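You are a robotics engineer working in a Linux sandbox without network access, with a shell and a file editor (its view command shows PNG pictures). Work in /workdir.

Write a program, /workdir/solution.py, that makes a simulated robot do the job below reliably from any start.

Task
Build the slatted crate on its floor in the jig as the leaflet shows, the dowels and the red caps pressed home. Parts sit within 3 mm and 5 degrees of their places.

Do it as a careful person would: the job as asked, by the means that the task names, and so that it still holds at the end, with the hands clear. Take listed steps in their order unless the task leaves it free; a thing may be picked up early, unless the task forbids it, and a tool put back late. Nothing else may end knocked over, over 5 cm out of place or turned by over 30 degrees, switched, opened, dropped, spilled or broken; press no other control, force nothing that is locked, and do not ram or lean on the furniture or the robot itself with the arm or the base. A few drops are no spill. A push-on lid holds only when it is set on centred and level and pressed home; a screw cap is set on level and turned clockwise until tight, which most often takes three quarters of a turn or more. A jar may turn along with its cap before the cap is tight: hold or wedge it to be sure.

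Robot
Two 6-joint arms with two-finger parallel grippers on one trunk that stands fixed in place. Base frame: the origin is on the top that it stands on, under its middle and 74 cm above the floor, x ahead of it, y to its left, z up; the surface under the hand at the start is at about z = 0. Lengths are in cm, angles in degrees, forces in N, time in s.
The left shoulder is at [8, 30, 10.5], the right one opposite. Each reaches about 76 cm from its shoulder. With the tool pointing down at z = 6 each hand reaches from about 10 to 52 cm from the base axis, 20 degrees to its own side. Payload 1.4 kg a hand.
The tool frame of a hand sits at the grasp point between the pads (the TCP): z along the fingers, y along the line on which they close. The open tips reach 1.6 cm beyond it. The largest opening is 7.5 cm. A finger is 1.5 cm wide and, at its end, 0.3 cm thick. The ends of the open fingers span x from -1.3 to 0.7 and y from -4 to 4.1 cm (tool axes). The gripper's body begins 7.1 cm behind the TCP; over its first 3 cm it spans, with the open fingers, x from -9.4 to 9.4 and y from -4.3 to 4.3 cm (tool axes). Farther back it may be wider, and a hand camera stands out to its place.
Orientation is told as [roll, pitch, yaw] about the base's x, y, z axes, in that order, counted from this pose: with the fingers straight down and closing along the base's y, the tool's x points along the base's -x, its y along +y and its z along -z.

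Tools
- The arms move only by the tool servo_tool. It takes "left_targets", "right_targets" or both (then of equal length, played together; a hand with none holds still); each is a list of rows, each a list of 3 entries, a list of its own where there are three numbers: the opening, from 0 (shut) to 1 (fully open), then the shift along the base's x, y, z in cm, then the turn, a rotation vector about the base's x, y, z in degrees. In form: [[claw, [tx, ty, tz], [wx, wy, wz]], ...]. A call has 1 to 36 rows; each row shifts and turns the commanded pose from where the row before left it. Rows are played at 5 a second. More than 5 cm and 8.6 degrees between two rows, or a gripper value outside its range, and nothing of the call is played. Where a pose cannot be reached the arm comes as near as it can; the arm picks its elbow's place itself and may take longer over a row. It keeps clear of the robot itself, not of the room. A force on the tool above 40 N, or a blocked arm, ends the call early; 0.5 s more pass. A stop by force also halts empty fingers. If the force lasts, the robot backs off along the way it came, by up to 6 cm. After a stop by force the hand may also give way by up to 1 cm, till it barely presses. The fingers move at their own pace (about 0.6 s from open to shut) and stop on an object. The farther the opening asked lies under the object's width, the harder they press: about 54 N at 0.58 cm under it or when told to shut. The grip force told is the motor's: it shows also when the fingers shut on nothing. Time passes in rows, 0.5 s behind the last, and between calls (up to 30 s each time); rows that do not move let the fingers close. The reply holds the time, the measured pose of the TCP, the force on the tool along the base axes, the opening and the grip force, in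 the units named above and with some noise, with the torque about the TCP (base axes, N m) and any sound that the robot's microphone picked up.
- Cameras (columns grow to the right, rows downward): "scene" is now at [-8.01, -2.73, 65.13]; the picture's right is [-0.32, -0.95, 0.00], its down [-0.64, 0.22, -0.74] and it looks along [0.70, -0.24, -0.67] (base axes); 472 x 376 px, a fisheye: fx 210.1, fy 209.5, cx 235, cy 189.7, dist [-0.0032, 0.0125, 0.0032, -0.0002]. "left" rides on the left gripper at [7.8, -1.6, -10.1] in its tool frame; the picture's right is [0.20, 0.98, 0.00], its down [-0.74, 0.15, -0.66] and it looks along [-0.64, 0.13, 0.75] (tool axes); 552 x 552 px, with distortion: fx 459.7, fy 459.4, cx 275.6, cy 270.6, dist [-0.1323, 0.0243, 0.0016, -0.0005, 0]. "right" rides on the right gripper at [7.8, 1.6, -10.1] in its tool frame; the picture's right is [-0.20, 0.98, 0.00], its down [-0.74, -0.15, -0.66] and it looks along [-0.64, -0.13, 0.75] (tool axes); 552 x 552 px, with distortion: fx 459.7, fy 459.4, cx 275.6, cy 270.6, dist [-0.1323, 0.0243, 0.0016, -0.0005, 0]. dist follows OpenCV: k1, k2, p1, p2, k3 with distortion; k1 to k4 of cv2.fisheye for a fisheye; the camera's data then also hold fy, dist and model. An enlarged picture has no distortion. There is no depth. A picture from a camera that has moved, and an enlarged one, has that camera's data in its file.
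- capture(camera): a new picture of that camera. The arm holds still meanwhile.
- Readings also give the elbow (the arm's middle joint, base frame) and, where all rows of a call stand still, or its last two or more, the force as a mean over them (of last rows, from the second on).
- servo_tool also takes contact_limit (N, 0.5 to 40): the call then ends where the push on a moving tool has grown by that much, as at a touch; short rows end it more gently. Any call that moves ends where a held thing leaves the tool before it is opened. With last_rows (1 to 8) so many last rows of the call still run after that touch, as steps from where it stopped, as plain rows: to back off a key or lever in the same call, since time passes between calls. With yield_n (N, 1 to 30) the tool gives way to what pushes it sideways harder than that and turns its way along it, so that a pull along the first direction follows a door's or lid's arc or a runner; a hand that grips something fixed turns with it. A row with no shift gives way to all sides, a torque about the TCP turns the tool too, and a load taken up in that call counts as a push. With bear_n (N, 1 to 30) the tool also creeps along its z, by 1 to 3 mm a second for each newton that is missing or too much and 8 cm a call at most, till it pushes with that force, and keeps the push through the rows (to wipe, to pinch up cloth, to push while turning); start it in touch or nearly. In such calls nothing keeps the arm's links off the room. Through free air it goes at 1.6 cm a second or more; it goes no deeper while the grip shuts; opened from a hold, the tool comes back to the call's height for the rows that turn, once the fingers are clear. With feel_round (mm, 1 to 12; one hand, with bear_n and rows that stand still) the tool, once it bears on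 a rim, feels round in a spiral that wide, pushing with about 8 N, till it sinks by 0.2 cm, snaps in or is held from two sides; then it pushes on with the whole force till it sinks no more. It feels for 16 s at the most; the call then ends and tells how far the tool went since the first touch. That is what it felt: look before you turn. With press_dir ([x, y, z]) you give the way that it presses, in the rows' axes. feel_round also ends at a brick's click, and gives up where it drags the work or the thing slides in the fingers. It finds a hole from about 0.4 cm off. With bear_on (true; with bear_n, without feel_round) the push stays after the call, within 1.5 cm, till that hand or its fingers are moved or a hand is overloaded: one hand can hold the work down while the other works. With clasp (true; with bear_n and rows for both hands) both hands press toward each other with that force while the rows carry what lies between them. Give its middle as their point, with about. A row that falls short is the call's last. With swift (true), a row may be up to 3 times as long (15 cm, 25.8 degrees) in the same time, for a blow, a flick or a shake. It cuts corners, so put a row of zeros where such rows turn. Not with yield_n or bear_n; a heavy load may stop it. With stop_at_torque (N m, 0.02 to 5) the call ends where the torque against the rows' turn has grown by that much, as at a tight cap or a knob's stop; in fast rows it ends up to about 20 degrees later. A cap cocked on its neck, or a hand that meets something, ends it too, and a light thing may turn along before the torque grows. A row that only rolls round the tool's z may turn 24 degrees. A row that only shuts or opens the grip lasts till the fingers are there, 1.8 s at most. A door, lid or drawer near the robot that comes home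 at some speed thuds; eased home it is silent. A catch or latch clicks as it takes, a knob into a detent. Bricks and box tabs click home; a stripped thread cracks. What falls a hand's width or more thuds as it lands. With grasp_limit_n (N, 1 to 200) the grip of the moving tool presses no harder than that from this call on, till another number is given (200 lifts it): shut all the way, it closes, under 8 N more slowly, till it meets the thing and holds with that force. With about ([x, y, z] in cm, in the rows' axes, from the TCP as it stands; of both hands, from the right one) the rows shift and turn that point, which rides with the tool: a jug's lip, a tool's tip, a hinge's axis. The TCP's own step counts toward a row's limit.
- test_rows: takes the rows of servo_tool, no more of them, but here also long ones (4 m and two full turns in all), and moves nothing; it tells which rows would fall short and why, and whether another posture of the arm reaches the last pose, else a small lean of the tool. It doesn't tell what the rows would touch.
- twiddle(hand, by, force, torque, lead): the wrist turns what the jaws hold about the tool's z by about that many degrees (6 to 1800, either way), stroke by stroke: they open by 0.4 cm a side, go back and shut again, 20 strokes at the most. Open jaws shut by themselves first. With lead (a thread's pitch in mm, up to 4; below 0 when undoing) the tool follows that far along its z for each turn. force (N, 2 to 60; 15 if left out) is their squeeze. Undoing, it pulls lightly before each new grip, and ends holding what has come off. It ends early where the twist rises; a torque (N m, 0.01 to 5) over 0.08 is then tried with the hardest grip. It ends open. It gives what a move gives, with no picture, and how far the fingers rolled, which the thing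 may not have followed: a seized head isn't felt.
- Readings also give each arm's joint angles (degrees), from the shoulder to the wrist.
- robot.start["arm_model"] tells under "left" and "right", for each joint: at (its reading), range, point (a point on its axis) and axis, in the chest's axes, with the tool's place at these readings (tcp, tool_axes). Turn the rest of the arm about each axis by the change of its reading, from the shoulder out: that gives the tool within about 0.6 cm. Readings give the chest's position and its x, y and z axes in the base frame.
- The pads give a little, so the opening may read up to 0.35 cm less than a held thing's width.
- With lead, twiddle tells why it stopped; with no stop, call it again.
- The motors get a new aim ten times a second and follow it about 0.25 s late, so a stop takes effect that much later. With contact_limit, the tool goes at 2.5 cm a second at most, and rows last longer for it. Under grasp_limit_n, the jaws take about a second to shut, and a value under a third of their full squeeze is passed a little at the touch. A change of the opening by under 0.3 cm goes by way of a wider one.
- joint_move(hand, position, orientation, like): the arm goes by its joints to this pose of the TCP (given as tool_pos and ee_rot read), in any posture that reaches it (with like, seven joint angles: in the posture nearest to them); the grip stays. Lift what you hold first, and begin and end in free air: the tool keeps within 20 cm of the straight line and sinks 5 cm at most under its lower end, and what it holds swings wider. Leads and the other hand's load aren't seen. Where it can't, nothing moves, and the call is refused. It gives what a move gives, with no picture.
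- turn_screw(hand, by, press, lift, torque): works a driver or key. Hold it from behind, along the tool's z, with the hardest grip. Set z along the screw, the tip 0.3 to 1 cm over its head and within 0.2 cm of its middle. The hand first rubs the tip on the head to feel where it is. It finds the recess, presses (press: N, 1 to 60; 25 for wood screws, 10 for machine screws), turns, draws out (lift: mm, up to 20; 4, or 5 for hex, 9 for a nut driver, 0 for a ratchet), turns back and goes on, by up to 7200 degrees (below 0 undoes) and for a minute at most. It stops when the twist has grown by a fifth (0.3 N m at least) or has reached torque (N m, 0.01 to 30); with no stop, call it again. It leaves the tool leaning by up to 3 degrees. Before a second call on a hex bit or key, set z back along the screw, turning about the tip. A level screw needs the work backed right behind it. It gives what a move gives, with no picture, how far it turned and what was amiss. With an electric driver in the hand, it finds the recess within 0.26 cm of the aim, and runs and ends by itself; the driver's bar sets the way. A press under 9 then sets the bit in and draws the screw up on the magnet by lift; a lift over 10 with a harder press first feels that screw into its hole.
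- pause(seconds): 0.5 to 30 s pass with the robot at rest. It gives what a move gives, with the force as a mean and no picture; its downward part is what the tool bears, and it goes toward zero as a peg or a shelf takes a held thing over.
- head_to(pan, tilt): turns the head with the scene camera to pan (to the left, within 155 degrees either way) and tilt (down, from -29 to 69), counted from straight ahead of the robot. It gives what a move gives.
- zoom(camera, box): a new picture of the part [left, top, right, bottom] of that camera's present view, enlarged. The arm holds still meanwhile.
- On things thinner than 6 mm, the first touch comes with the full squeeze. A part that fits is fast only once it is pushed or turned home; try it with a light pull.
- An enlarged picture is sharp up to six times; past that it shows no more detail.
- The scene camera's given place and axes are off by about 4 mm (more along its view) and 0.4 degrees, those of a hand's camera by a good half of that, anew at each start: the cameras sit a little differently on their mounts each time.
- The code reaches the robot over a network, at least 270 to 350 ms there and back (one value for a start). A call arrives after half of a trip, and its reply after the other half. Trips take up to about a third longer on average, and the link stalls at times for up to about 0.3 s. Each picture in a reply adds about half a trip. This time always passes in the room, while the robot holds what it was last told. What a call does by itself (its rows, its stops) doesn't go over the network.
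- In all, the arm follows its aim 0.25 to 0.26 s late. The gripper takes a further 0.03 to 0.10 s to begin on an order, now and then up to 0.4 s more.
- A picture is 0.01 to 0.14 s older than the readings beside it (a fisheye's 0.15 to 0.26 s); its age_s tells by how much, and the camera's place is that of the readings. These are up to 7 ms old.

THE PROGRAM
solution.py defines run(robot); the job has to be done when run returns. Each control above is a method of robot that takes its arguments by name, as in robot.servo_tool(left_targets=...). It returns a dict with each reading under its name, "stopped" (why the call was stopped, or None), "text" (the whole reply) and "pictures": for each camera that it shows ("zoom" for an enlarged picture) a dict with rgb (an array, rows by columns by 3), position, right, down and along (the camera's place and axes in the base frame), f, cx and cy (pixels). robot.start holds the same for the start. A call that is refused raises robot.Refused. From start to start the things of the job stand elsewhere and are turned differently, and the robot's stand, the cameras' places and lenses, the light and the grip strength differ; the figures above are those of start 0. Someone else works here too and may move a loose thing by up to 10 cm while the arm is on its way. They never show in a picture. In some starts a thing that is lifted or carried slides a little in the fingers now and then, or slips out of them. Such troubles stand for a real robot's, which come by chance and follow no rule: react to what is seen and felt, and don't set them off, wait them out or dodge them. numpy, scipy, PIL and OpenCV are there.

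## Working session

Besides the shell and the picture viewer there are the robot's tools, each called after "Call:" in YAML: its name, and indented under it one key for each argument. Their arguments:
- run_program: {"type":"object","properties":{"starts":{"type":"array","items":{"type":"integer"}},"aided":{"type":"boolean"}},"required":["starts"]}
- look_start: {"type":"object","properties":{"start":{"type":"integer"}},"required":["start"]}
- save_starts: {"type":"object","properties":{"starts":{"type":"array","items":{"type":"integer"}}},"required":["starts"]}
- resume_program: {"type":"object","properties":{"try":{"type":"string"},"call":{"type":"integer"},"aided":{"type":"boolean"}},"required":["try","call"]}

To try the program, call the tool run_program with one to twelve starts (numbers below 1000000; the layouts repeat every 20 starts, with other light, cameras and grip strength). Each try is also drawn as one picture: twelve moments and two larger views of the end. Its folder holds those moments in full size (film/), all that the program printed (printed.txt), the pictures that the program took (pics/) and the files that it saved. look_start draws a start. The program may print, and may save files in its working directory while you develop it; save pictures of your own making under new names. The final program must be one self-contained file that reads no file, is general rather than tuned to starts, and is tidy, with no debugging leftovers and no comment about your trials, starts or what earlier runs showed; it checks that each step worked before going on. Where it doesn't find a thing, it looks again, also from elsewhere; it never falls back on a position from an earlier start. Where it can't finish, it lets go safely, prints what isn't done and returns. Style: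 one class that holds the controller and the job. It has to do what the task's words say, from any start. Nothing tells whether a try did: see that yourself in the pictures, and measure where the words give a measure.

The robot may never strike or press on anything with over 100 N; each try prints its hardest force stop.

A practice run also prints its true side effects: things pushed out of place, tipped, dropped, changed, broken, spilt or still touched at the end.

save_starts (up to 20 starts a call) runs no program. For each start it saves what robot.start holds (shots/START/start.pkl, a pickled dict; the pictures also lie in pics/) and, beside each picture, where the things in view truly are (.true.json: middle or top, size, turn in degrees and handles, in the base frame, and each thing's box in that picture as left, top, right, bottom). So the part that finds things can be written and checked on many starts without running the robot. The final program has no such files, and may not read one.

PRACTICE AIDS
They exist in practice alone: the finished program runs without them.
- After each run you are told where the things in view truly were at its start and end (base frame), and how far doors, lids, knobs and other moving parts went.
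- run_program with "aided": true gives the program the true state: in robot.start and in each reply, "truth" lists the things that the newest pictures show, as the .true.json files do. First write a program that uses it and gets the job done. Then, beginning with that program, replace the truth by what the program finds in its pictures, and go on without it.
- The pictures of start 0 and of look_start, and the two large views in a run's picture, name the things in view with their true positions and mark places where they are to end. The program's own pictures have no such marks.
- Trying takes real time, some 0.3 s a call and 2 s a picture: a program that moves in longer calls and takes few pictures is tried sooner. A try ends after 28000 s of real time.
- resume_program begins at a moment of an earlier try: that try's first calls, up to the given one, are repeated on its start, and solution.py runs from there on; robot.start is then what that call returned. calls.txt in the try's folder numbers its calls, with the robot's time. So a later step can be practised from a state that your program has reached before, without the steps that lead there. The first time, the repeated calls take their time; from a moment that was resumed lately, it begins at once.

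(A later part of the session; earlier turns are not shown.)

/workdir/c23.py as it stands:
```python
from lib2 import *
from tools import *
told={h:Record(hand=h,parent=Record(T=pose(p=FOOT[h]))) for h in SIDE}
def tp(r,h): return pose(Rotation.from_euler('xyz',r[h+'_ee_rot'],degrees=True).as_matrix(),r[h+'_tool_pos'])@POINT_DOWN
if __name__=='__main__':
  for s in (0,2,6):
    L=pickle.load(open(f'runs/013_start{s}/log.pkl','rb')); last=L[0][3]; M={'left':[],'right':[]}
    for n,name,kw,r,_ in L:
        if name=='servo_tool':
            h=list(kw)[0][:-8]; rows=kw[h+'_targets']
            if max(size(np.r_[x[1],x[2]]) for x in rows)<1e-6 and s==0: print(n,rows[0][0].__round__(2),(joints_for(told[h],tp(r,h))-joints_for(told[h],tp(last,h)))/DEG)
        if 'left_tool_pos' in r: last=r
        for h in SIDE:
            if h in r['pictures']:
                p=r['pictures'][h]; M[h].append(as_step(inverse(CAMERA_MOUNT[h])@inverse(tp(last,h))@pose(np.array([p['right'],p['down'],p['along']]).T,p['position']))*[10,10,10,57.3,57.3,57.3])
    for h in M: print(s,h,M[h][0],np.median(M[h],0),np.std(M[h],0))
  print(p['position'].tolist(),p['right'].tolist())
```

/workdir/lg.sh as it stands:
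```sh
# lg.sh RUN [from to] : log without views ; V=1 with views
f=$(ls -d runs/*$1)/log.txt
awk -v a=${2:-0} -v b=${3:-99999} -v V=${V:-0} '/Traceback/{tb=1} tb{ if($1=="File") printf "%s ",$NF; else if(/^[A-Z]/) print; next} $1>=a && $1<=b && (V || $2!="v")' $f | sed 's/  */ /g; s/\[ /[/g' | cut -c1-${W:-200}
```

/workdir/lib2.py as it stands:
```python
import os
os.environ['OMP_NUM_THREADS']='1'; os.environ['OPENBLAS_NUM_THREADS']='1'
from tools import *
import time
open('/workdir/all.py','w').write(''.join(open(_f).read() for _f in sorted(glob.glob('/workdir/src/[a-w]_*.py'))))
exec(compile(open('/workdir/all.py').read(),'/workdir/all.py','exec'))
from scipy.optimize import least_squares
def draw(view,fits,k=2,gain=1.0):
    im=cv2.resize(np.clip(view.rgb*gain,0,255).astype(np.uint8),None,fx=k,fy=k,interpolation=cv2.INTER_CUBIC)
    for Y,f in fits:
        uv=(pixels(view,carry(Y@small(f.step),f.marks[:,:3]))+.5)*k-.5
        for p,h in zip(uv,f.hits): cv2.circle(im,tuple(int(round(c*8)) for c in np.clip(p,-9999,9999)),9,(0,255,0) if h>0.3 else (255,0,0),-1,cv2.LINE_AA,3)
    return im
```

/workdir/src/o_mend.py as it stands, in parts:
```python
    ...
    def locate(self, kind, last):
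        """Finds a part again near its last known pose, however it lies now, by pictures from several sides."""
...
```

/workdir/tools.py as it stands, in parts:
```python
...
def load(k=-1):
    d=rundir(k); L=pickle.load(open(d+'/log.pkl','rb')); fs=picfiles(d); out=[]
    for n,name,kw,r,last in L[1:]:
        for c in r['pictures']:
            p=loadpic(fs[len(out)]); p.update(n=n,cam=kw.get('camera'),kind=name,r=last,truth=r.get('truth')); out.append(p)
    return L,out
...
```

Call:
run_program:
  starts: [208,209,214,216,217,218,219,201,204,205,213,206]
  aided: true

```text
start 208: the program ran to its end; ended at 2003 s after 1014 calls; force stops 0; side effects: none; picture: runs/018_start208/film.png
truly, at the start (base frame, cm): long drilled slat middle [15.1, 60.6, 0.8], turned 45.0 degrees; long drilled slat middle [39.2, 61.6, 0.8], turned -91.0 degrees; short drilled slat middle [27.3, 4.7, 0.8], turned 105.0 degrees; short drilled slat middle [56.5, -11.9, 0.8], turned 117.0 degrees; green slat middle [27.4, 62.3, 0.8], turned -89.0 degrees; green slat middle [44.4, 60.8, 0.8], turned -91.0 degrees; short drilled slat middle [15.4, -6.8, 0.8], turned 81.0 degrees; short drilled slat middle [41.1, 5.1, 0.8], turned 66.0 degrees; long drilled slat middle [49.5, 60.2, 0.8], turned -91.0 degrees; long drilled slat middle [33.5, 63.6, 0.8], turned -85.0 degrees; crate handle middle [33.3, 3.0, 2.3], turned -90.0 degrees; crate handle middle [56.0, 12.1, 2.3], turned -100.0 degrees; corner dowel middle [23.8, -11.0, 6.8], turned -90.0 degrees; corner dowel middle [28.8, -11.0, 6.8], turned -90.0 degrees; corner dowel middle [33.8, -11.0, 6.8], turned -90.0 degrees; corner dowel middle [38.8, -11.0, 6.8], turned -90.0 degrees
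truly, at the end (base frame, cm): long drilled slat middle [41.2, 30.1, 3.6], turned 90.0 degrees; long drilled slat middle [41.2, 30.1, 10.0], turned 90.0 degrees; short drilled slat middle [35.2, 20.0, 5.2], turned -180.0 degrees; short drilled slat middle [35.1, 20.0, 8.4], turned -180.0 degrees; green slat middle [41.2, 30.0, 6.8], turned -90.0 degrees; green slat middle [29.2, 30.0, 6.8], turned 90.0 degrees; short drilled slat middle [35.2, 40.0, 5.2], turned 180.0 degrees; short drilled slat middle [35.2, 40.0, 8.4], turned -180.0 degrees; long drilled slat middle [29.1, 30.0, 10.0], turned 90.0 degrees; long drilled slat middle [29.2, 30.0, 3.6], turned 90.0 degrees; crate handle middle [35.2, 40.1, 13.1], turned 0.0 degrees; crate handle middle [35.1, 20.0, 13.1], turned 0.0 degrees; corner dowel middle [29.2, 40.0, 7.4], turned -15.0 degrees; corner dowel middle [29.1, 20.0, 7.4], turned -75.0 degrees; dowel cap middle [10.7, 19.0, 1.1], turned -50.0 degrees; dowel cap middle [15.7, 29.4, 1.1], turned 31.0 degrees
A long part slipped from the left hand.
A long part slipped from the left hand.
done calls 1014 pics 374 real 3107 cpu 64 left 2

start 209: the program ran to its end; ended at 588 s after 300 calls; force stops 0; side effects: cr floor tipped; cr floor was pushed out of place; cr dowel3 is still touched; cr dowel0 does not stay where it was left; picture: runs/018_start209/film.png
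truly, at the start (base frame, cm): long drilled slat middle [19.5, 57.8, 0.8], turned -88.0 degrees; long drilled slat middle [36.6, 61.0, 0.8], turned -82.0 degrees; short drilled slat middle [58.7, 2.1, 0.8], turned 49.0 degrees; short drilled slat middle [58.2, 15.2, 0.8], turned -18.0 degrees; green slat middle [0.8, 48.8, 0.8], turned -64.0 degrees; green slat middle [44.3, 64.0, 0.8], turned -96.0 degrees; short drilled slat middle [10.1, -12.5, 0.8], turned 93.0 degrees; short drilled slat middle [12.4, 15.0, 0.8], turned -118.0 degrees; long drilled slat middle [49.9, 61.2, 0.8], turned -91.0 degrees; long drilled slat middle [27.1, 59.4, 0.8], turned 104.0 degrees; crate handle middle [31.6, 3.5, 2.3], turned -119.0 degrees; crate handle middle [56.6, 23.0, 2.3], turned 6.0 degrees; corner dowel middle [23.8, -11.0, 6.8], turned -90.0 degrees; corner dowel middle [28.8, -11.0, 6.8], turned -90.0 degrees; corner dowel middle [33.8, -11.0, 6.8], turned -90.0 degrees; corner dowel middle [38.8, -11.0, 6.8], turned -90.0 degrees
truly, at the end (base frame, cm): long drilled slat middle [10.1, 60.2, 0.8], turned -118.0 degrees; long drilled slat middle [35.0, 60.8, 1.2], turned -82.0 degrees; short drilled slat middle [58.7, 2.1, 0.8], turned 49.0 degrees; short drilled slat middle [58.2, 15.2, 0.8], turned -18.0 degrees; green slat middle [0.8, 48.8, 0.8], turned -64.0 degrees; green slat middle [44.3, 64.0, 0.8], turned -96.0 degrees; short drilled slat middle [10.1, -12.5, 0.8], turned 93.0 degrees; short drilled slat middle [12.4, 15.0, 0.8], turned -118.0 degrees; long drilled slat middle [49.9, 61.2, 0.8], turned -91.0 degrees; crate handle middle [31.6, 3.5, 2.3], turned -119.0 degrees; crate handle middle [56.6, 23.0, 2.3], turned 6.0 degrees; corner dowel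 middle [-0.1, 61.6, 7.4], turned -144.0 degrees; corner dowel middle [-15.9, 65.4, 18.9], turned -161.0 degrees; corner dowel middle [-9.3, 73.2, 26.2], turned 151.0 degrees; dowel cap middle [22.5, 16.0, 1.1], turned 60.0 degrees; dowel cap middle [49.8, 31.2, 1.1], turned 110.0 degrees
done calls 297 pics 114 real 882 cpu 21 left 17

start 214: the program ran to its end; ended at 1299 s after 726 calls; force stops 0; side effects: none; picture: runs/018_start214/film.png
truly, at the start (base frame, cm): long drilled slat middle [19.0, 60.7, 0.8], turned -143.0 degrees; long drilled slat middle [39.6, 48.8, 0.8], turned -92.0 degrees; short drilled slat middle [27.9, -9.2, 0.8], turned -94.0 degrees; short drilled slat middle [39.8, -7.4, 0.8], turned 40.0 degrees; green slat middle [22.2, 21.5, 0.8], turned 95.0 degrees; green slat middle [44.3, 50.0, 0.8], turned -90.0 degrees; short drilled slat middle [4.5, -18.5, 0.8], turned 167.0 degrees; short drilled slat middle [55.1, -15.7, 0.8], turned 85.0 degrees; long drilled slat middle [49.1, 55.5, 0.8], turned -88.0 degrees; long drilled slat middle [33.2, 52.2, 0.8], turned -86.0 degrees; crate handle middle [11.8, 7.5, 2.3], turned -117.0 degrees; crate handle middle [63.5, 2.2, 2.3], turned 138.0 degrees; corner dowel middle [23.8, -21.0, 6.8], turned -90.0 degrees; corner dowel middle [28.8, -21.0, 6.8], turned -90.0 degrees; corner dowel middle [33.8, -21.0, 6.8], turned -90.0 degrees; corner dowel middle [38.8, -21.0, 6.8], turned -90.0 degrees
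truly, at the end (base frame, cm): long drilled slat middle [41.3, 20.1, 3.6], turned 90.0 degrees; long drilled slat middle [39.6, 48.8, 0.8], turned -92.0 degrees; short drilled slat middle [35.2, 30.0, 5.2], turned 0.0 degrees; short drilled slat middle [35.2, 10.0, 5.2], turned 0.0 degrees; green slat middle [41.3, 20.1, 6.8], turned 90.0 degrees; green slat middle [29.2, 20.1, 6.8], turned 90.0 degrees; short drilled slat middle [4.5, -18.5, 0.8], turned 167.0 degrees; short drilled slat middle [55.1, -15.7, 0.8], turned 85.0 degrees; long drilled slat middle [49.1, 55.5, 0.8], turned -88.0 degrees; long drilled slat middle [29.2, 20.1, 3.6], turned 90.0 degrees; crate handle middle [11.8, 7.5, 2.3], turned -117.0 degrees; crate handle middle [63.5, 2.2, 2.3], turned 138.0 degrees; corner dowel middle [41.3, 30.0, 7.4], turned -15.0 degrees; corner dowel middle [29.2, 30.0, 7.4], turned -30.0 degrees; corner dowel middle [29.2, 10.0, 7.4], turned -44.0 degrees; corner dowel middle [41.3, 10.0, 7.4], turned -59.0 degrees
FAIL RuntimeError('the left arm stopped (out of reach)') calls 726 pics 288 real 1795 cpu 52 left 10

start 216: the program ran to its end; ended at 2566 s after 1531 calls; force stops 0; side effects: none; picture: runs/018_start216/film.png
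truly, at the start (base frame, cm): long drilled slat middle [13.7, 74.3, 0.8], turned 70.0 degrees; long drilled slat middle [39.8, 69.7, 0.8], turned -88.0 degrees; short drilled slat middle [13.7, 45.8, 0.8], turned -110.0 degrees; short drilled slat middle [46.1, 9.3, 0.8], turned -89.0 degrees; green slat middle [26.5, 71.8, 0.8], turned -89.0 degrees; green slat middle [44.3, 70.0, 0.8], turned -90.0 degrees; short drilled slat middle [8.0, 14.1, 0.8], turned 48.0 degrees; short drilled slat middle [39.6, 13.7, 0.8], turned -109.0 degrees; long drilled slat middle [50.5, 65.7, 0.8], turned -91.0 degrees; long drilled slat middle [33.0, 67.7, 0.8], turned -91.0 degrees; crate handle middle [29.4, 14.2, 2.3], turned -85.0 degrees; crate handle middle [65.1, 17.6, 2.3], turned -90.0 degrees; corner dowel middle [23.8, -1.0, 6.8], turned -90.0 degrees; corner dowel middle [28.8, -1.0, 6.8], turned -90.0 degrees; corner dowel middle [33.8, -1.0, 6.8], turned -90.0 degrees; corner dowel middle [38.8, -1.0, 6.8], turned -90.0 degrees
truly, at the end (base frame, cm): long drilled slat middle [41.4, 40.0, 3.6], turned 90.0 degrees; long drilled slat middle [41.3, 40.0, 10.0], turned -90.0 degrees; short drilled slat middle [35.4, 50.0, 5.2], turned 180.0 degrees; short drilled slat middle [35.5, 50.0, 8.4], turned -1.0 degrees; green slat middle [41.4, 39.9, 6.8], turned -91.0 degrees; green slat middle [29.3, 40.1, 6.8], turned -90.0 degrees; short drilled slat middle [35.3, 30.0, 5.2], turned 179.0 degrees; short drilled slat middle [35.3, 30.0, 8.4], turned 0.0 degrees; long drilled slat middle [29.4, 40.1, 10.0], turned -91.0 degrees; long drilled slat middle [29.3, 40.0, 3.6], turned -90.0 degrees; crate handle middle [35.5, 50.0, 13.1], turned -1.0 degrees; crate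 handle middle [35.2, 30.0, 13.1], turned -1.0 degrees; dowel cap middle [41.4, 50.0, 13.5], turned -50.0 degrees; dowel cap middle [29.3, 30.0, 13.5], turned 89.0 degrees; dowel cap middle [41.3, 30.0, 13.5], turned 76.0 degrees; dowel cap middle [29.4, 50.0, 13.5], turned 115.0 degrees
done calls 1531 pics 595 real 4248 cpu 84 left 0

start 217: the program ran to its end; ended at 1837 s after 1058 calls; force stops 0; side effects: none; picture: runs/018_start217/film.png
truly, at the start (base frame, cm): long drilled slat middle [11.5, 58.0, 0.8], turned 17.0 degrees; long drilled slat middle [39.2, 60.0, 0.8], turned -95.0 degrees; short drilled slat middle [35.3, 0.9, 0.8], turned -72.0 degrees; short drilled slat middle [44.7, 3.3, 0.8], turned 86.0 degrees; green slat middle [28.1, 63.3, 0.8], turned -87.0 degrees; green slat middle [44.3, 60.0, 0.8], turned -90.0 degrees; short drilled slat middle [18.4, 7.0, 0.8], turned -66.0 degrees; short drilled slat middle [57.9, 0.5, 0.8], turned 116.0 degrees; long drilled slat middle [48.7, 68.3, 0.8], turned -89.0 degrees; long drilled slat middle [33.1, 59.7, 0.8], turned -91.0 degrees; crate handle middle [4.7, 13.6, 2.3], turned 122.0 degrees; crate handle middle [57.5, 21.1, 2.3], turned -141.0 degrees; corner dowel middle [23.8, -11.0, 6.8], turned -90.0 degrees; corner dowel middle [28.8, -11.0, 6.8], turned -90.0 degrees; corner dowel middle [33.8, -11.0, 6.8], turned -90.0 degrees; corner dowel middle [38.8, -11.0, 6.8], turned -90.0 degrees
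truly, at the end (base frame, cm): long drilled slat middle [41.2, 30.1, 3.6], turned 90.0 degrees; long drilled slat middle [41.1, 30.1, 10.0], turned -90.0 degrees; short drilled slat middle [35.1, 20.0, 5.2], turned 0.0 degrees; short drilled slat middle [35.1, 40.0, 8.4], turned 180.0 degrees; green slat middle [41.2, 30.0, 6.8], turned -90.0 degrees; green slat middle [29.1, 30.1, 6.8], turned 90.0 degrees; short drilled slat middle [35.2, 40.0, 5.2], turned 0.0 degrees; short drilled slat middle [35.1, 20.1, 8.4], turned 180.0 degrees; long drilled slat middle [29.1, 30.1, 10.0], turned 90.0 degrees; long drilled slat middle [29.2, 30.0, 3.6], turned 90.0 degrees; crate handle middle [35.1, 40.0, 13.1], turned 180.0 degrees; crate handle middle [35.1, 20.0, 13.1], turned 180.0 degrees; corner dowel middle [41.2, 40.0, 7.4], turned -15.0 degrees; corner dowel middle [29.2, 40.1, 7.4], turned -15.0 degrees; corner dowel middle [41.1, 20.0, 7.4], turned -45.0 degrees; corner dowel middle [29.1, 20.1, 7.4], turned -59.0 degrees
done calls 1058 pics 405 real 2937 cpu 59 left 4

start 218: the program ran to its end; ended at 2948 s after 1403 calls; force stops 0; side effects: none; picture: runs/018_start218/film.png
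truly, at the start (base frame, cm): long drilled slat middle [22.1, 35.1, 0.8], turned 87.0 degrees; long drilled slat middle [40.9, 31.3, 0.8], turned -88.0 degrees; short drilled slat middle [53.0, -40.2, 0.8], turned 20.0 degrees; short drilled slat middle [60.2, -22.3, 0.8], turned -110.0 degrees; green slat middle [27.7, 34.6, 0.8], turned -91.0 degrees; green slat middle [46.1, 27.3, 0.8], turned 90.0 degrees; short drilled slat middle [20.8, -22.2, 0.8], turned 86.0 degrees; short drilled slat middle [35.3, -22.8, 0.8], turned -80.0 degrees; long drilled slat middle [49.8, 30.0, 0.8], turned -90.0 degrees; long drilled slat middle [32.4, 34.9, 0.8], turned -89.0 degrees; crate handle middle [16.9, -42.9, 2.3], turned -97.0 degrees; crate handle middle [57.4, -5.8, 2.3], turned -161.0 degrees; corner dowel middle [33.8, -41.0, 6.8], turned -90.0 degrees; corner dowel middle [38.8, -41.0, 6.8], turned -90.0 degrees; dowel cap middle [13.6, -12.9, 1.1], turned 149.0 degrees; dowel cap middle [9.0, -12.9, 1.1], turned 91.0 degrees
truly, at the end (base frame, cm): long drilled slat middle [48.9, 3.7, 3.1], turned -39.0 degrees; long drilled slat middle [29.2, 0.0, 3.6], turned -90.0 degrees; short drilled slat middle [35.2, -10.0, 5.3], turned 0.0 degrees; short drilled slat middle [60.2, -22.3, 0.8], turned -110.0 degrees; green slat middle [41.2, 0.0, 7.9], turned 91.0 degrees; green slat middle [29.2, 0.0, 7.2], turned 90.0 degrees; short drilled slat middle [35.1, 10.0, 6.4], turned 180.0 degrees; short drilled slat middle [35.3, -22.8, 0.8], turned -80.0 degrees; long drilled slat middle [50.1, 30.0, 0.8], turned -89.0 degrees; long drilled slat middle [41.2, 0.0, 4.5], turned 90.0 degrees; crate handle middle [16.9, -42.9, 2.3], turned -97.0 degrees; crate handle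 middle [57.4, -5.8, 2.3], turned -161.0 degrees; corner dowel middle [29.2, -10.0, 7.4], turned -14.0 degrees; corner dowel middle [41.3, -10.0, 7.4], turned -30.0 degrees; corner dowel middle [29.1, 10.0, 7.4], turned -16.0 degrees; corner dowel middle [41.1, 9.9, 7.4], turned -33.0 degrees
A long part slipped from the left hand.
done calls 1403 pics 543 real 3835 cpu 297 left 10

start 219: the program ran to its end; ended at 703 s after 320 calls; force stops 0; side effects: cr floor tipped; cr floor was pushed out of place; cr dowel3 is still touched; cr dowel0 does not stay where it was left; picture: runs/018_start219/film.png
truly, at the start (base frame, cm): long drilled slat middle [16.7, 60.8, 0.8], turned 68.0 degrees; long drilled slat middle [38.7, 69.8, 0.8], turned 96.0 degrees; short drilled slat middle [25.0, 2.5, 0.8], turned -94.0 degrees; short drilled slat middle [61.1, -6.0, 0.8], turned -123.0 degrees; green slat middle [29.1, 59.7, 0.8], turned -90.0 degrees; green slat middle [44.3, 60.0, 0.8], turned -90.0 degrees; short drilled slat middle [12.3, -5.1, 0.8], turned -127.0 degrees; short drilled slat middle [41.5, 14.3, 0.8], turned 0.0 degrees; long drilled slat middle [49.4, 43.8, 0.8], turned 95.0 degrees; long drilled slat middle [33.3, 60.0, 0.8], turned -90.0 degrees; crate handle middle [35.1, 3.0, 2.3], turned -76.0 degrees; crate handle middle [48.2, -10.5, 2.3], turned -86.0 degrees; corner dowel middle [23.8, -11.0, 6.8], turned -90.0 degrees; corner dowel middle [28.8, -11.0, 6.8], turned -90.0 degrees; corner dowel middle [33.8, -11.0, 6.8], turned -90.0 degrees; corner dowel middle [38.8, -11.0, 6.8], turned -90.0 degrees
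truly, at the end (base frame, cm): long drilled slat middle [38.7, 69.8, 0.8], turned 96.0 degrees; short drilled slat middle [25.0, 2.5, 0.8], turned -94.0 degrees; short drilled slat middle [61.1, -6.0, 0.8], turned -123.0 degrees; green slat middle [27.8, 64.9, 0.8], turned -94.0 degrees; green slat middle [44.4, 66.4, 0.8], turned -93.0 degrees; short drilled slat middle [12.3, -5.1, 0.8], turned -127.0 degrees; short drilled slat middle [41.5, 14.3, 0.8], turned 0.0 degrees; long drilled slat middle [49.4, 43.8, 0.8], turned 95.0 degrees; long drilled slat middle [32.2, 65.7, 0.8], turned -92.0 degrees; crate handle middle [35.1, 3.0, 2.3], turned -76.0 degrees; crate handle middle [48.2, -10.5, 2.3], turned -86.0 degrees; corner dowel middle [-17.8, 67.2, 21.9], turned 176.0 degrees; corner dowel middle [-7.4, 73.0, 25.4], turned 51.0 degrees; dowel cap middle [16.4, 15.7, 1.1], turned 3.0 degrees; dowel cap middle [11.0, 11.9, 1.1], turned -81.0 degrees; dowel cap middle [12.7, 24.4, 1.1], turned -132.0 degrees
done calls 316 pics 120 real 1147 cpu 47 left 17

start 201: the program ran to its end; ended at 618 s after 248 calls; force stops 0; side effects: cr floor was pushed out of place; cr dowel3 is still touched; picture: runs/018_start201/film.png
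truly, at the start (base frame, cm): long drilled slat middle [13.0, 50.6, 0.8], turned -134.0 degrees; long drilled slat middle [38.3, 40.0, 0.8], turned -91.0 degrees; short drilled slat middle [9.2, -6.5, 0.8], turned 85.0 degrees; short drilled slat middle [55.6, 1.6, 0.8], turned 92.0 degrees; green slat middle [28.4, 40.1, 0.8], turned -86.0 degrees; green slat middle [45.2, 42.0, 0.8], turned -88.0 degrees; short drilled slat middle [48.8, -7.5, 0.8], turned 74.0 degrees; short drilled slat middle [24.3, -16.8, 0.8], turned -130.0 degrees; long drilled slat middle [50.4, 41.9, 0.8], turned -90.0 degrees; long drilled slat middle [33.3, 40.0, 0.8], turned -90.0 degrees; crate handle middle [38.8, -16.1, 2.3], turned 70.0 degrees; crate handle middle [58.6, -31.1, 2.3], turned 14.0 degrees; corner dowel middle [23.8, -31.0, 6.8], turned -90.0 degrees; corner dowel middle [28.8, -30.9, 6.8], turned -90.0 degrees; corner dowel middle [33.8, -31.0, 6.8], turned -83.0 degrees; corner dowel middle [38.8, -31.0, 6.8], turned -90.0 degrees
truly, at the end (base frame, cm): long drilled slat middle [13.0, 50.6, 0.8], turned -134.0 degrees; long drilled slat middle [38.3, 40.0, 0.8], turned -91.0 degrees; short drilled slat middle [9.2, -6.5, 0.8], turned 85.0 degrees; short drilled slat middle [55.6, 1.5, 0.8], turned 92.0 degrees; green slat middle [28.4, 40.1, 0.8], turned -86.0 degrees; green slat middle [45.2, 42.0, 0.8], turned -88.0 degrees; short drilled slat middle [48.7, -7.5, 0.8], turned 74.0 degrees; short drilled slat middle [24.3, -16.8, 0.8], turned -130.0 degrees; long drilled slat middle [50.4, 41.9, 0.8], turned -90.0 degrees; long drilled slat middle [33.3, 40.0, 0.8], turned -90.0 degrees; crate handle middle [38.8, -16.1, 2.3], turned 70.0 degrees; crate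 handle middle [58.6, -31.1, 2.3], turned 14.0 degrees; corner dowel middle [23.8, -31.0, 6.8], turned -90.0 degrees; corner dowel middle [28.8, -30.9, 6.8], turned -90.0 degrees; corner dowel middle [33.8, -31.0, 6.8], turned -83.0 degrees; corner dowel middle [-10.6, 74.4, 24.9], turned 23.0 degrees
done calls 248 pics 105 real 932 cpu 79 left 20

start 204: the program ran to its end; ended at 2519 s after 1493 calls; force stops 0; side effects: cr cap0 is still touched; picture: runs/018_start204/film.png
truly, at the start (base frame, cm): long drilled slat middle [1.1, 47.4, 0.8], turned -36.0 degrees; long drilled slat middle [33.5, 53.0, 0.8], turned -85.0 degrees; short drilled slat middle [19.9, -4.3, 0.8], turned -118.0 degrees; short drilled slat middle [48.2, -16.8, 0.8], turned 178.0 degrees; green slat middle [17.2, 50.7, 0.8], turned -96.0 degrees; green slat middle [40.4, 57.5, 0.8], turned -88.0 degrees; short drilled slat middle [7.6, -12.8, 0.8], turned 76.0 degrees; short drilled slat middle [35.6, -1.4, 0.8], turned -95.0 degrees; long drilled slat middle [44.8, 55.0, 0.8], turned -90.0 degrees; long drilled slat middle [25.0, 56.4, 0.8], turned -89.0 degrees; crate handle middle [10.5, 10.7, 2.3], turned 166.0 degrees; crate handle middle [52.4, 12.5, 2.3], turned 132.0 degrees; corner dowel middle [18.8, -16.0, 6.8], turned -90.0 degrees; corner dowel middle [23.8, -16.0, 6.8], turned -90.0 degrees; corner dowel middle [28.8, -16.0, 6.8], turned -90.0 degrees; corner dowel middle [33.8, -16.0, 6.8], turned -90.0 degrees
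truly, at the end (base frame, cm): long drilled slat middle [24.2, 25.0, 3.6], turned 90.0 degrees; long drilled slat middle [36.4, 25.1, 10.0], turned 91.0 degrees; short drilled slat middle [30.3, 35.0, 8.4], turned 0.0 degrees; short drilled slat middle [30.3, 15.1, 8.4], turned -179.0 degrees; green slat middle [36.3, 25.1, 6.8], turned 90.0 degrees; green slat middle [24.2, 25.0, 6.8], turned 90.0 degrees; short drilled slat middle [30.3, 35.0, 5.2], turned -180.0 degrees; short drilled slat middle [30.3, 15.0, 5.2], turned 0.0 degrees; long drilled slat middle [24.2, 25.0, 10.0], turned 90.0 degrees; long drilled slat middle [36.2, 25.0, 3.6], turned 90.0 degrees; crate handle middle [30.2, 35.0, 13.1], turned -180.0 degrees; crate handle middle [30.4, 15.1, 13.1], turned -180.0 degrees; corner dowel middle [24.3, 35.0, 7.4], turned -16.0 degrees; corner dowel middle [36.3, 15.1, 7.4], turned -58.0 degrees; corner dowel middle [24.3, 15.0, 7.4], turned -60.0 degrees; dowel cap middle [-10.7, 74.5, 25.7], turned 31.0 degrees
A cap part slipped from the left hand.
done calls 1493 pics 541 real 6476 cpu 86 left 3

start 205: the program ran to its end; ended at 2001 s after 915 calls; force stops 0; side effects: none; picture: runs/018_start205/film.png
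truly, at the start (base frame, cm): long drilled slat middle [14.9, 6.2, 0.8], turned -84.0 degrees; long drilled slat middle [38.2, 15.6, 0.8], turned 91.0 degrees; short drilled slat middle [9.6, -43.8, 0.8], turned -27.0 degrees; short drilled slat middle [29.5, -45.1, 0.8], turned 72.0 degrees; green slat middle [27.1, 12.3, 0.8], turned -87.0 degrees; green slat middle [43.9, 11.0, 0.8], turned -94.0 degrees; short drilled slat middle [3.9, -56.0, 0.8], turned -155.0 degrees; short drilled slat middle [37.0, -46.3, 0.8], turned -86.0 degrees; long drilled slat middle [48.8, 1.5, 0.8], turned -90.0 degrees; long drilled slat middle [32.6, 9.7, 0.8], turned -90.0 degrees; crate handle middle [15.3, -23.5, 2.3], turned -102.0 degrees; crate handle middle [51.8, -43.8, 2.3], turned 27.0 degrees; corner dowel middle [23.8, -61.0, 6.8], turned -90.0 degrees; corner dowel middle [28.8, -61.0, 6.8], turned -90.0 degrees; corner dowel middle [33.8, -61.0, 6.8], turned -90.0 degrees; corner dowel middle [38.8, -61.0, 6.8], turned -90.0 degrees
truly, at the end (base frame, cm): long drilled slat middle [41.2, -20.0, 3.6], turned -90.0 degrees; long drilled slat middle [38.2, 15.6, 0.8], turned 91.0 degrees; short drilled slat middle [35.2, -10.0, 5.2], turned 0.0 degrees; short drilled slat middle [35.1, -30.1, 8.4], turned 180.0 degrees; green slat middle [41.2, -20.1, 6.8], turned -90.0 degrees; green slat middle [29.2, -20.1, 6.8], turned -90.0 degrees; short drilled slat middle [35.1, -10.1, 8.4], turned 0.0 degrees; short drilled slat middle [35.2, -30.1, 5.2], turned 0.0 degrees; long drilled slat middle [47.7, -6.0, 0.8], turned -91.0 degrees; long drilled slat middle [29.2, -20.0, 3.6], turned -90.0 degrees; crate handle middle [15.3, -23.5, 2.3], turned -102.0 degrees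; crate handle middle [51.8, -43.8, 2.3], turned 27.0 degrees; corner dowel middle [41.2, -30.0, 7.4], turned -31.0 degrees; corner dowel middle [29.2, -30.1, 7.4], turned -31.0 degrees; corner dowel middle [29.2, -10.1, 7.4], turned 0.0 degrees; corner dowel middle [41.2, -10.1, 7.4], turned -15.0 degrees
done calls 915 pics 350 real 2667 cpu 186 left 8

start 213: the program ran to its end; ended at 526 s after 275 calls; force stops 0; side effects: cr floor tipped; cr floor was pushed out of place; cr dowel3 is still touched; cr dowel0 does not stay where it was left; picture: runs/018_start213/film.png
truly, at the start (base frame, cm): long drilled slat middle [10.1, 54.6, 0.8], turned -100.0 degrees; long drilled slat middle [38.5, 58.6, 0.8], turned -89.0 degrees; short drilled slat middle [35.0, 5.3, 0.8], turned 102.0 degrees; short drilled slat middle [46.3, 7.0, 0.8], turned 90.0 degrees; green slat middle [27.7, 61.1, 0.8], turned -92.0 degrees; green slat middle [45.0, 58.1, 0.8], turned -93.0 degrees; short drilled slat middle [19.2, 9.6, 0.8], turned 117.0 degrees; short drilled slat middle [58.5, 15.0, 0.8], turned 144.0 degrees; long drilled slat middle [50.5, 60.4, 0.8], turned -90.0 degrees; long drilled slat middle [33.1, 64.2, 0.8], turned -89.0 degrees; crate handle middle [37.4, -14.9, 2.3], turned 5.0 degrees; crate handle middle [51.9, -5.9, 2.3], turned 167.0 degrees; corner dowel middle [23.8, -11.0, 6.8], turned -90.0 degrees; corner dowel middle [28.8, -11.0, 6.8], turned -90.0 degrees; corner dowel middle [33.8, -11.0, 6.8], turned -90.0 degrees; corner dowel middle [38.8, -11.0, 6.8], turned -90.0 degrees
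truly, at the end (base frame, cm): long drilled slat middle [38.5, 58.6, 0.8], turned -89.0 degrees; short drilled slat middle [35.0, 5.3, 0.8], turned 102.0 degrees; short drilled slat middle [46.3, 7.0, 0.8], turned 90.0 degrees; green slat middle [27.6, 61.5, 0.8], turned -93.0 degrees; green slat middle [45.0, 58.1, 0.8], turned -93.0 degrees; short drilled slat middle [19.2, 9.6, 0.8], turned 117.0 degrees; short drilled slat middle [58.5, 15.0, 0.8], turned 144.0 degrees; long drilled slat middle [50.5, 60.4, 0.8], turned -90.0 degrees; long drilled slat middle [33.1, 64.2, 0.8], turned -89.0 degrees; crate handle middle [37.4, -14.9, 2.3], turned 5.0 degrees; crate handle middle [51.9, -5.9, 2.3], turned 167.0 degrees; corner dowel middle [-0.8, 62.2, 10.3], turned -157.0 degrees; corner dowel middle [-19.2, 68.3, 23.2], turned 173.0 degrees; corner dowel middle [-8.3, 73.4, 25.8], turned 55.0 degrees; dowel cap middle [18.0, 27.2, 1.1], turned 132.0 degrees; dowel cap middle [17.6, -6.1, 1.1], turned 61.0 degrees
done calls 272 pics 109 real 779 cpu 19 left 17

start 206: the program ran to its end; ended at 649 s after 283 calls; force stops 0; side effects: none; picture: runs/018_start206/film.png
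truly, at the start (base frame, cm): long drilled slat middle [13.4, 50.9, 0.8], turned 86.0 degrees; long drilled slat middle [39.2, 48.8, 0.8], turned -93.0 degrees; short drilled slat middle [28.9, -6.9, 0.8], turned -64.0 degrees; short drilled slat middle [54.6, 12.9, 0.8], turned -45.0 degrees; green slat middle [23.4, 50.9, 0.8], turned -85.0 degrees; green slat middle [44.9, 47.2, 0.8], turned -95.0 degrees; short drilled slat middle [64.1, -3.9, 0.8], turned -70.0 degrees; short drilled slat middle [38.1, -6.1, 0.8], turned -90.0 degrees; long drilled slat middle [50.5, 43.5, 0.8], turned -92.0 degrees; long drilled slat middle [33.0, 51.9, 0.8], turned -93.0 degrees; crate handle middle [15.8, 1.6, 2.3], turned 85.0 degrees; crate handle middle [55.4, -19.8, 2.3], turned -163.0 degrees; corner dowel middle [23.8, -21.0, 6.8], turned -90.0 degrees; corner dowel middle [28.8, -21.0, 6.8], turned -90.0 degrees; corner dowel middle [33.8, -21.0, 6.8], turned -90.0 degrees; corner dowel middle [38.8, -21.0, 6.8], turned -90.0 degrees
truly, at the end (base frame, cm): long drilled slat middle [13.4, 50.9, 0.8], turned 86.0 degrees; long drilled slat middle [39.2, 48.8, 0.8], turned -93.0 degrees; short drilled slat middle [28.9, -6.9, 0.8], turned -64.0 degrees; short drilled slat middle [54.6, 12.9, 0.8], turned -45.0 degrees; green slat middle [23.4, 50.9, 0.8], turned -85.0 degrees; green slat middle [44.9, 47.2, 0.8], turned -95.0 degrees; short drilled slat middle [64.1, -3.9, 0.8], turned -70.0 degrees; short drilled slat middle [38.1, -6.1, 0.8], turned -90.0 degrees; long drilled slat middle [50.5, 43.5, 0.8], turned -92.0 degrees; long drilled slat middle [33.0, 51.9, 0.8], turned -93.0 degrees; crate handle middle [15.8, 1.6, 2.3], turned 85.0 degrees; crate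 handle middle [55.4, -19.8, 2.3], turned -163.0 degrees; corner dowel middle [23.5, -21.1, 6.8], turned -79.0 degrees; corner dowel middle [41.3, 30.0, 7.4], turned -30.0 degrees; corner dowel middle [29.3, 30.0, 7.4], turned -30.0 degrees; corner dowel middle [41.3, 10.0, 7.4], turned -60.0 degrees
done calls 283 pics 116 real 825 cpu 44 left 17
```

```bash
cd /workdir
for s in 208 209 214 216 217 218 219 201 204 205 213 206; do echo "== $s"; grep -h SETBACK runs/018_start$s/log.txt | sed 's/SETBACK //; s/(stopped in row.*measured one)/SLIP/; s/the //g' | awk '{n=$1; $1=""; if($0==p){printf ",%s",n} else {printf "\n %s:%s",substr($0,1,110),n}; p=$0}' | tail -n +2 | head -9; echo; done
```

```text
== 208
  left arm stopped SLIP @ fit_bar fetch pick glide follow play:283,298
  fingers didn't close on long @ fit_bar fetch pick grip:372
  left arm stopped (out of reach) @ fit_cap fetch pick glide follow play:981,987,993,998,1004,1010
== 209
  servo_tool was refused: row 1 steps farther than a row can; nothing moved @ fit_dowel press play ask ask:266
  servo_tool was refused: row 1 steps farther than a row can; nothing moved @ fit_dowel stand_dowel line_up set:290
  servo_tool was refused: row 1 steps farther than a row can; nothing moved @ recover free_hand raise_load glid:290
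  no clear path for left arm @ recover locate park travel:291,292,293
== 214
  dowel won't go into its hole @ fit_dowel stand_dowel:274
  long isn't where it was @ fit_bar fetch pick:468
  left arm stopped (out of reach) @ fit_bar fetch pick glide follow play:700,705,710,715,720,725
== 216
  left arm stopped (out of reach) @ fit_bar fetch pick glide follow play:402
  no hold on green serves @ fit_bar fetch:535
  long won't go on its dowels @ fit_bar thread:884
  left arm stopped (out of reach) @ fit_bar thread glide follow play:937
  cap won't go on its dowel @ fit_cap:1243,1312,1440
== 217
  dowel won't line up @ fit_dowel stand_dowel line_up:285
  right arm can't get there @ fit_dowel stand_dowel glide:309
  left arm stopped (out of reach) @ fit_cap fetch pick glide follow play:1031,1035,1039,1044,1049,1054
== 218
  dowel won't go into its hole @ fit_dowel stand_dowel:154,232
  left arm can't get there @ fit_bar thread glide:491
  left arm stopped SLIP @ recover free_hand set_down travel follow play:492
  a long part can't be found again @ recover locate:641,670,698
  short won't line up @ fit_bar thread line_up:919
  a long part can't be found again @ recover locate:1302
  right arm stopped (out of reach) @ recover locate post travel follow play:1314
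  a long part can't be found again @ recover locate:1338,1361,1379,1400
== 219
  servo_tool was refused: row 1 steps farther than a row can; nothing moved @ fit_dowel press play ask ask:258
  servo_tool was refused: row 1 steps farther than a row can; nothing moved @ fit_dowel stand_dowel line_up set:268,274
  servo_tool was refused: row 1 steps farther than a row can; nothing moved @ recover free_hand raise_load glid:274
  a floor part can't be found again @ recover locate:293,312
== 201
  dowel lies askew in fingers @ fit_dowel stand_dowel bring watch check_load:130
  dowel won't line up @ fit_dowel stand_dowel line_up:186
  a floor part can't be found again @ recover locate:203,217,232,246
== 204
  left arm stopped (out of reach) @ fit_bar thread glide follow play:735
  left arm stopped (out of reach) @ fit_bar bring travel follow play:872
  cap won't line up @ fit_cap line_up:1172
  cap has moved @ fit_cap fetch pick:1182
  cap won't line up @ fit_cap line_up:1286,1407
  left arm stopped SLIP @ recover free_hand set_down travel follow play:1409
  cap won't line up @ fit_cap line_up:1489
== 205
  long isn't where it was @ fit_bar fetch pick:782
  a long part can't be found again @ recover locate:807,832,859,887,912
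== 213
  servo_tool was refused: row 1 steps farther than a row can; nothing moved @ fit_dowel press play ask ask:251
  dowel lies askew in fingers @ fit_dowel stand_dowel bring watch check_load:254
  servo_tool was refused: row 1 steps farther than a row can; nothing moved @ fit_dowel stand_dowel line_up set:262
  dowel lies askew in fingers @ fit_dowel stand_dowel bring watch check_load:265,268
  servo_tool was refused: row 1 steps farther than a row can; nothing moved @ recover free_hand raise_load glid:268
== 206
  dowel isn't where it was @ fit_dowel pick:82
  a dowel part can't be found again @ recover locate:107
  no dowel can be brought to its hole @ fit_dowel:281,281,281,281,281,281
```

```bash
cd /workdir && W=170 sh lg.sh 018_start209 240 272 | grep -v settled | tail -9; cat > c27.py <<'E'
from c23 import *
for s,n in ((208,981),(214,700),(216,402),(216,937),(217,1031),(204,735),(204,872),(218,1314)):
    L=pickle.load(open(f'runs/018_start{s}/log.pkl','rb')); _,name,kw,r,_=L[n]; h=list(kw)[0][:-8]
    print(s,n,len(kw[h+'_targets']),r[h+'_tool_pos'],np.delete(r[h+'_joint angles'],2),[l[:330] for l in r['text'].split('\n') if 'approached' in l])
E
python c27.py
```

```text
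262 lower 0.7 [-0. -0. 1.2] [-0.5, 0.2, 9.2]
263 press 12 False [-0.5 0.7 -1.3] [1.3, -1.5, 11.6] [-0.2 -0.1 0. 0.2 -0.2 0.1]
264 press 17 False [-2.4 0.4 -2.8] [0.2, 0.1, 15.9] [-0. -0.1 0. 0.5 -0.2 0.1]
265 press 21 False [-2.9 1.5 -6. ] [1.5, -0.5, 18.7] [-0.2 0.3 -0.5 1.3 -0.3 0.1]
266 ! ['heard: snap']
266 press 25 True [-4. 0.7 -10.2] [1.6, 0.3, 18.4] [0. 0.1 -0.3 1.2 -0.3 0.1]
266 SETBACK servo_tool was refused: row 1 steps farther than a row can; nothing moved @ fit_dowel press play ask ask
267 fit_dowel (3,) === t 513.9 real 734
267 stand_dowel left
208 981 9 [10.96, 19.22, 5.06] [ 64.5 -34.7 144.6  60.6  94.   17.8] ["left hand out of reach, approached as far as the arm can: row 3 (row 3: the arm would meet the robot's body; short by 0.9 cm and 0.0 degrees)"]
214 700 9 [-0.01, -17.17, 5.15] [91.7 47.  55.4 74.2 89.  81.9] ["left hand out of reach, approached as far as the arm can: row 4 (row 4: the arm would meet the robot's body; short by 0.7 cm and 1.0 degrees)"]
216 402 9 [8.68, 15.77, 3.05] [ 82.9 -22.9 143.6  55.2  82.7 -44. ] ["left hand out of reach, approached as far as the arm can: row 6 (row 6: the arm would meet the robot's body; short by 0.3 cm and 0.0 degrees)"]
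216 937 6 [41.78, 40.94, 16.59] [-11.   22.8  67.5  87.4 117.8  83.7] ['left hand out of reach, approached as far as the arm can: row 4 (row 4: joint 4 at its end (1 is at the shoulder); short by 0.4 cm and 0.0 degrees)']
217 1031 9 [14.37, 21.85, 3.9] [ 43.7 -32.2 146.2  59.   95.4  22.4] ["left hand out of reach, approached as far as the arm can: row 4 (row 4: the arm would meet the robot's body; short by 0.7 cm and 0.0 degrees)"]
204 735 6 [36.6, 25.55, 15.8] [ 10.4  11.8  82.9  87.2  79.1 -82.1] ['left hand out of reach, approached as far as the arm can: row 3 (row 3: joint 4 at its end (1 is at the shoulder); short by 0.5 cm and 0.0 degrees)']
204 872 36 [44.25, 54.17, 8.23] [-32.7  51.5  39.1  88.1 100.9  54.7] ['left hand out of reach, approached as far as the arm can: row 1 (row 1: joint 4 at its end (1 is at the shoulder); short by 0.3 cm and 1.0 degrees)']
218 1314 36 [-9.4, -74.79, 28.98] [-108.6   37.    19.5   82.8   90.8   -0.5] ["right hand out of reach, approached as far as the arm can: row 1 (row 1: the arm can't take that pose from this posture; short by 0.9 cm and 1.0 degrees)"]
```

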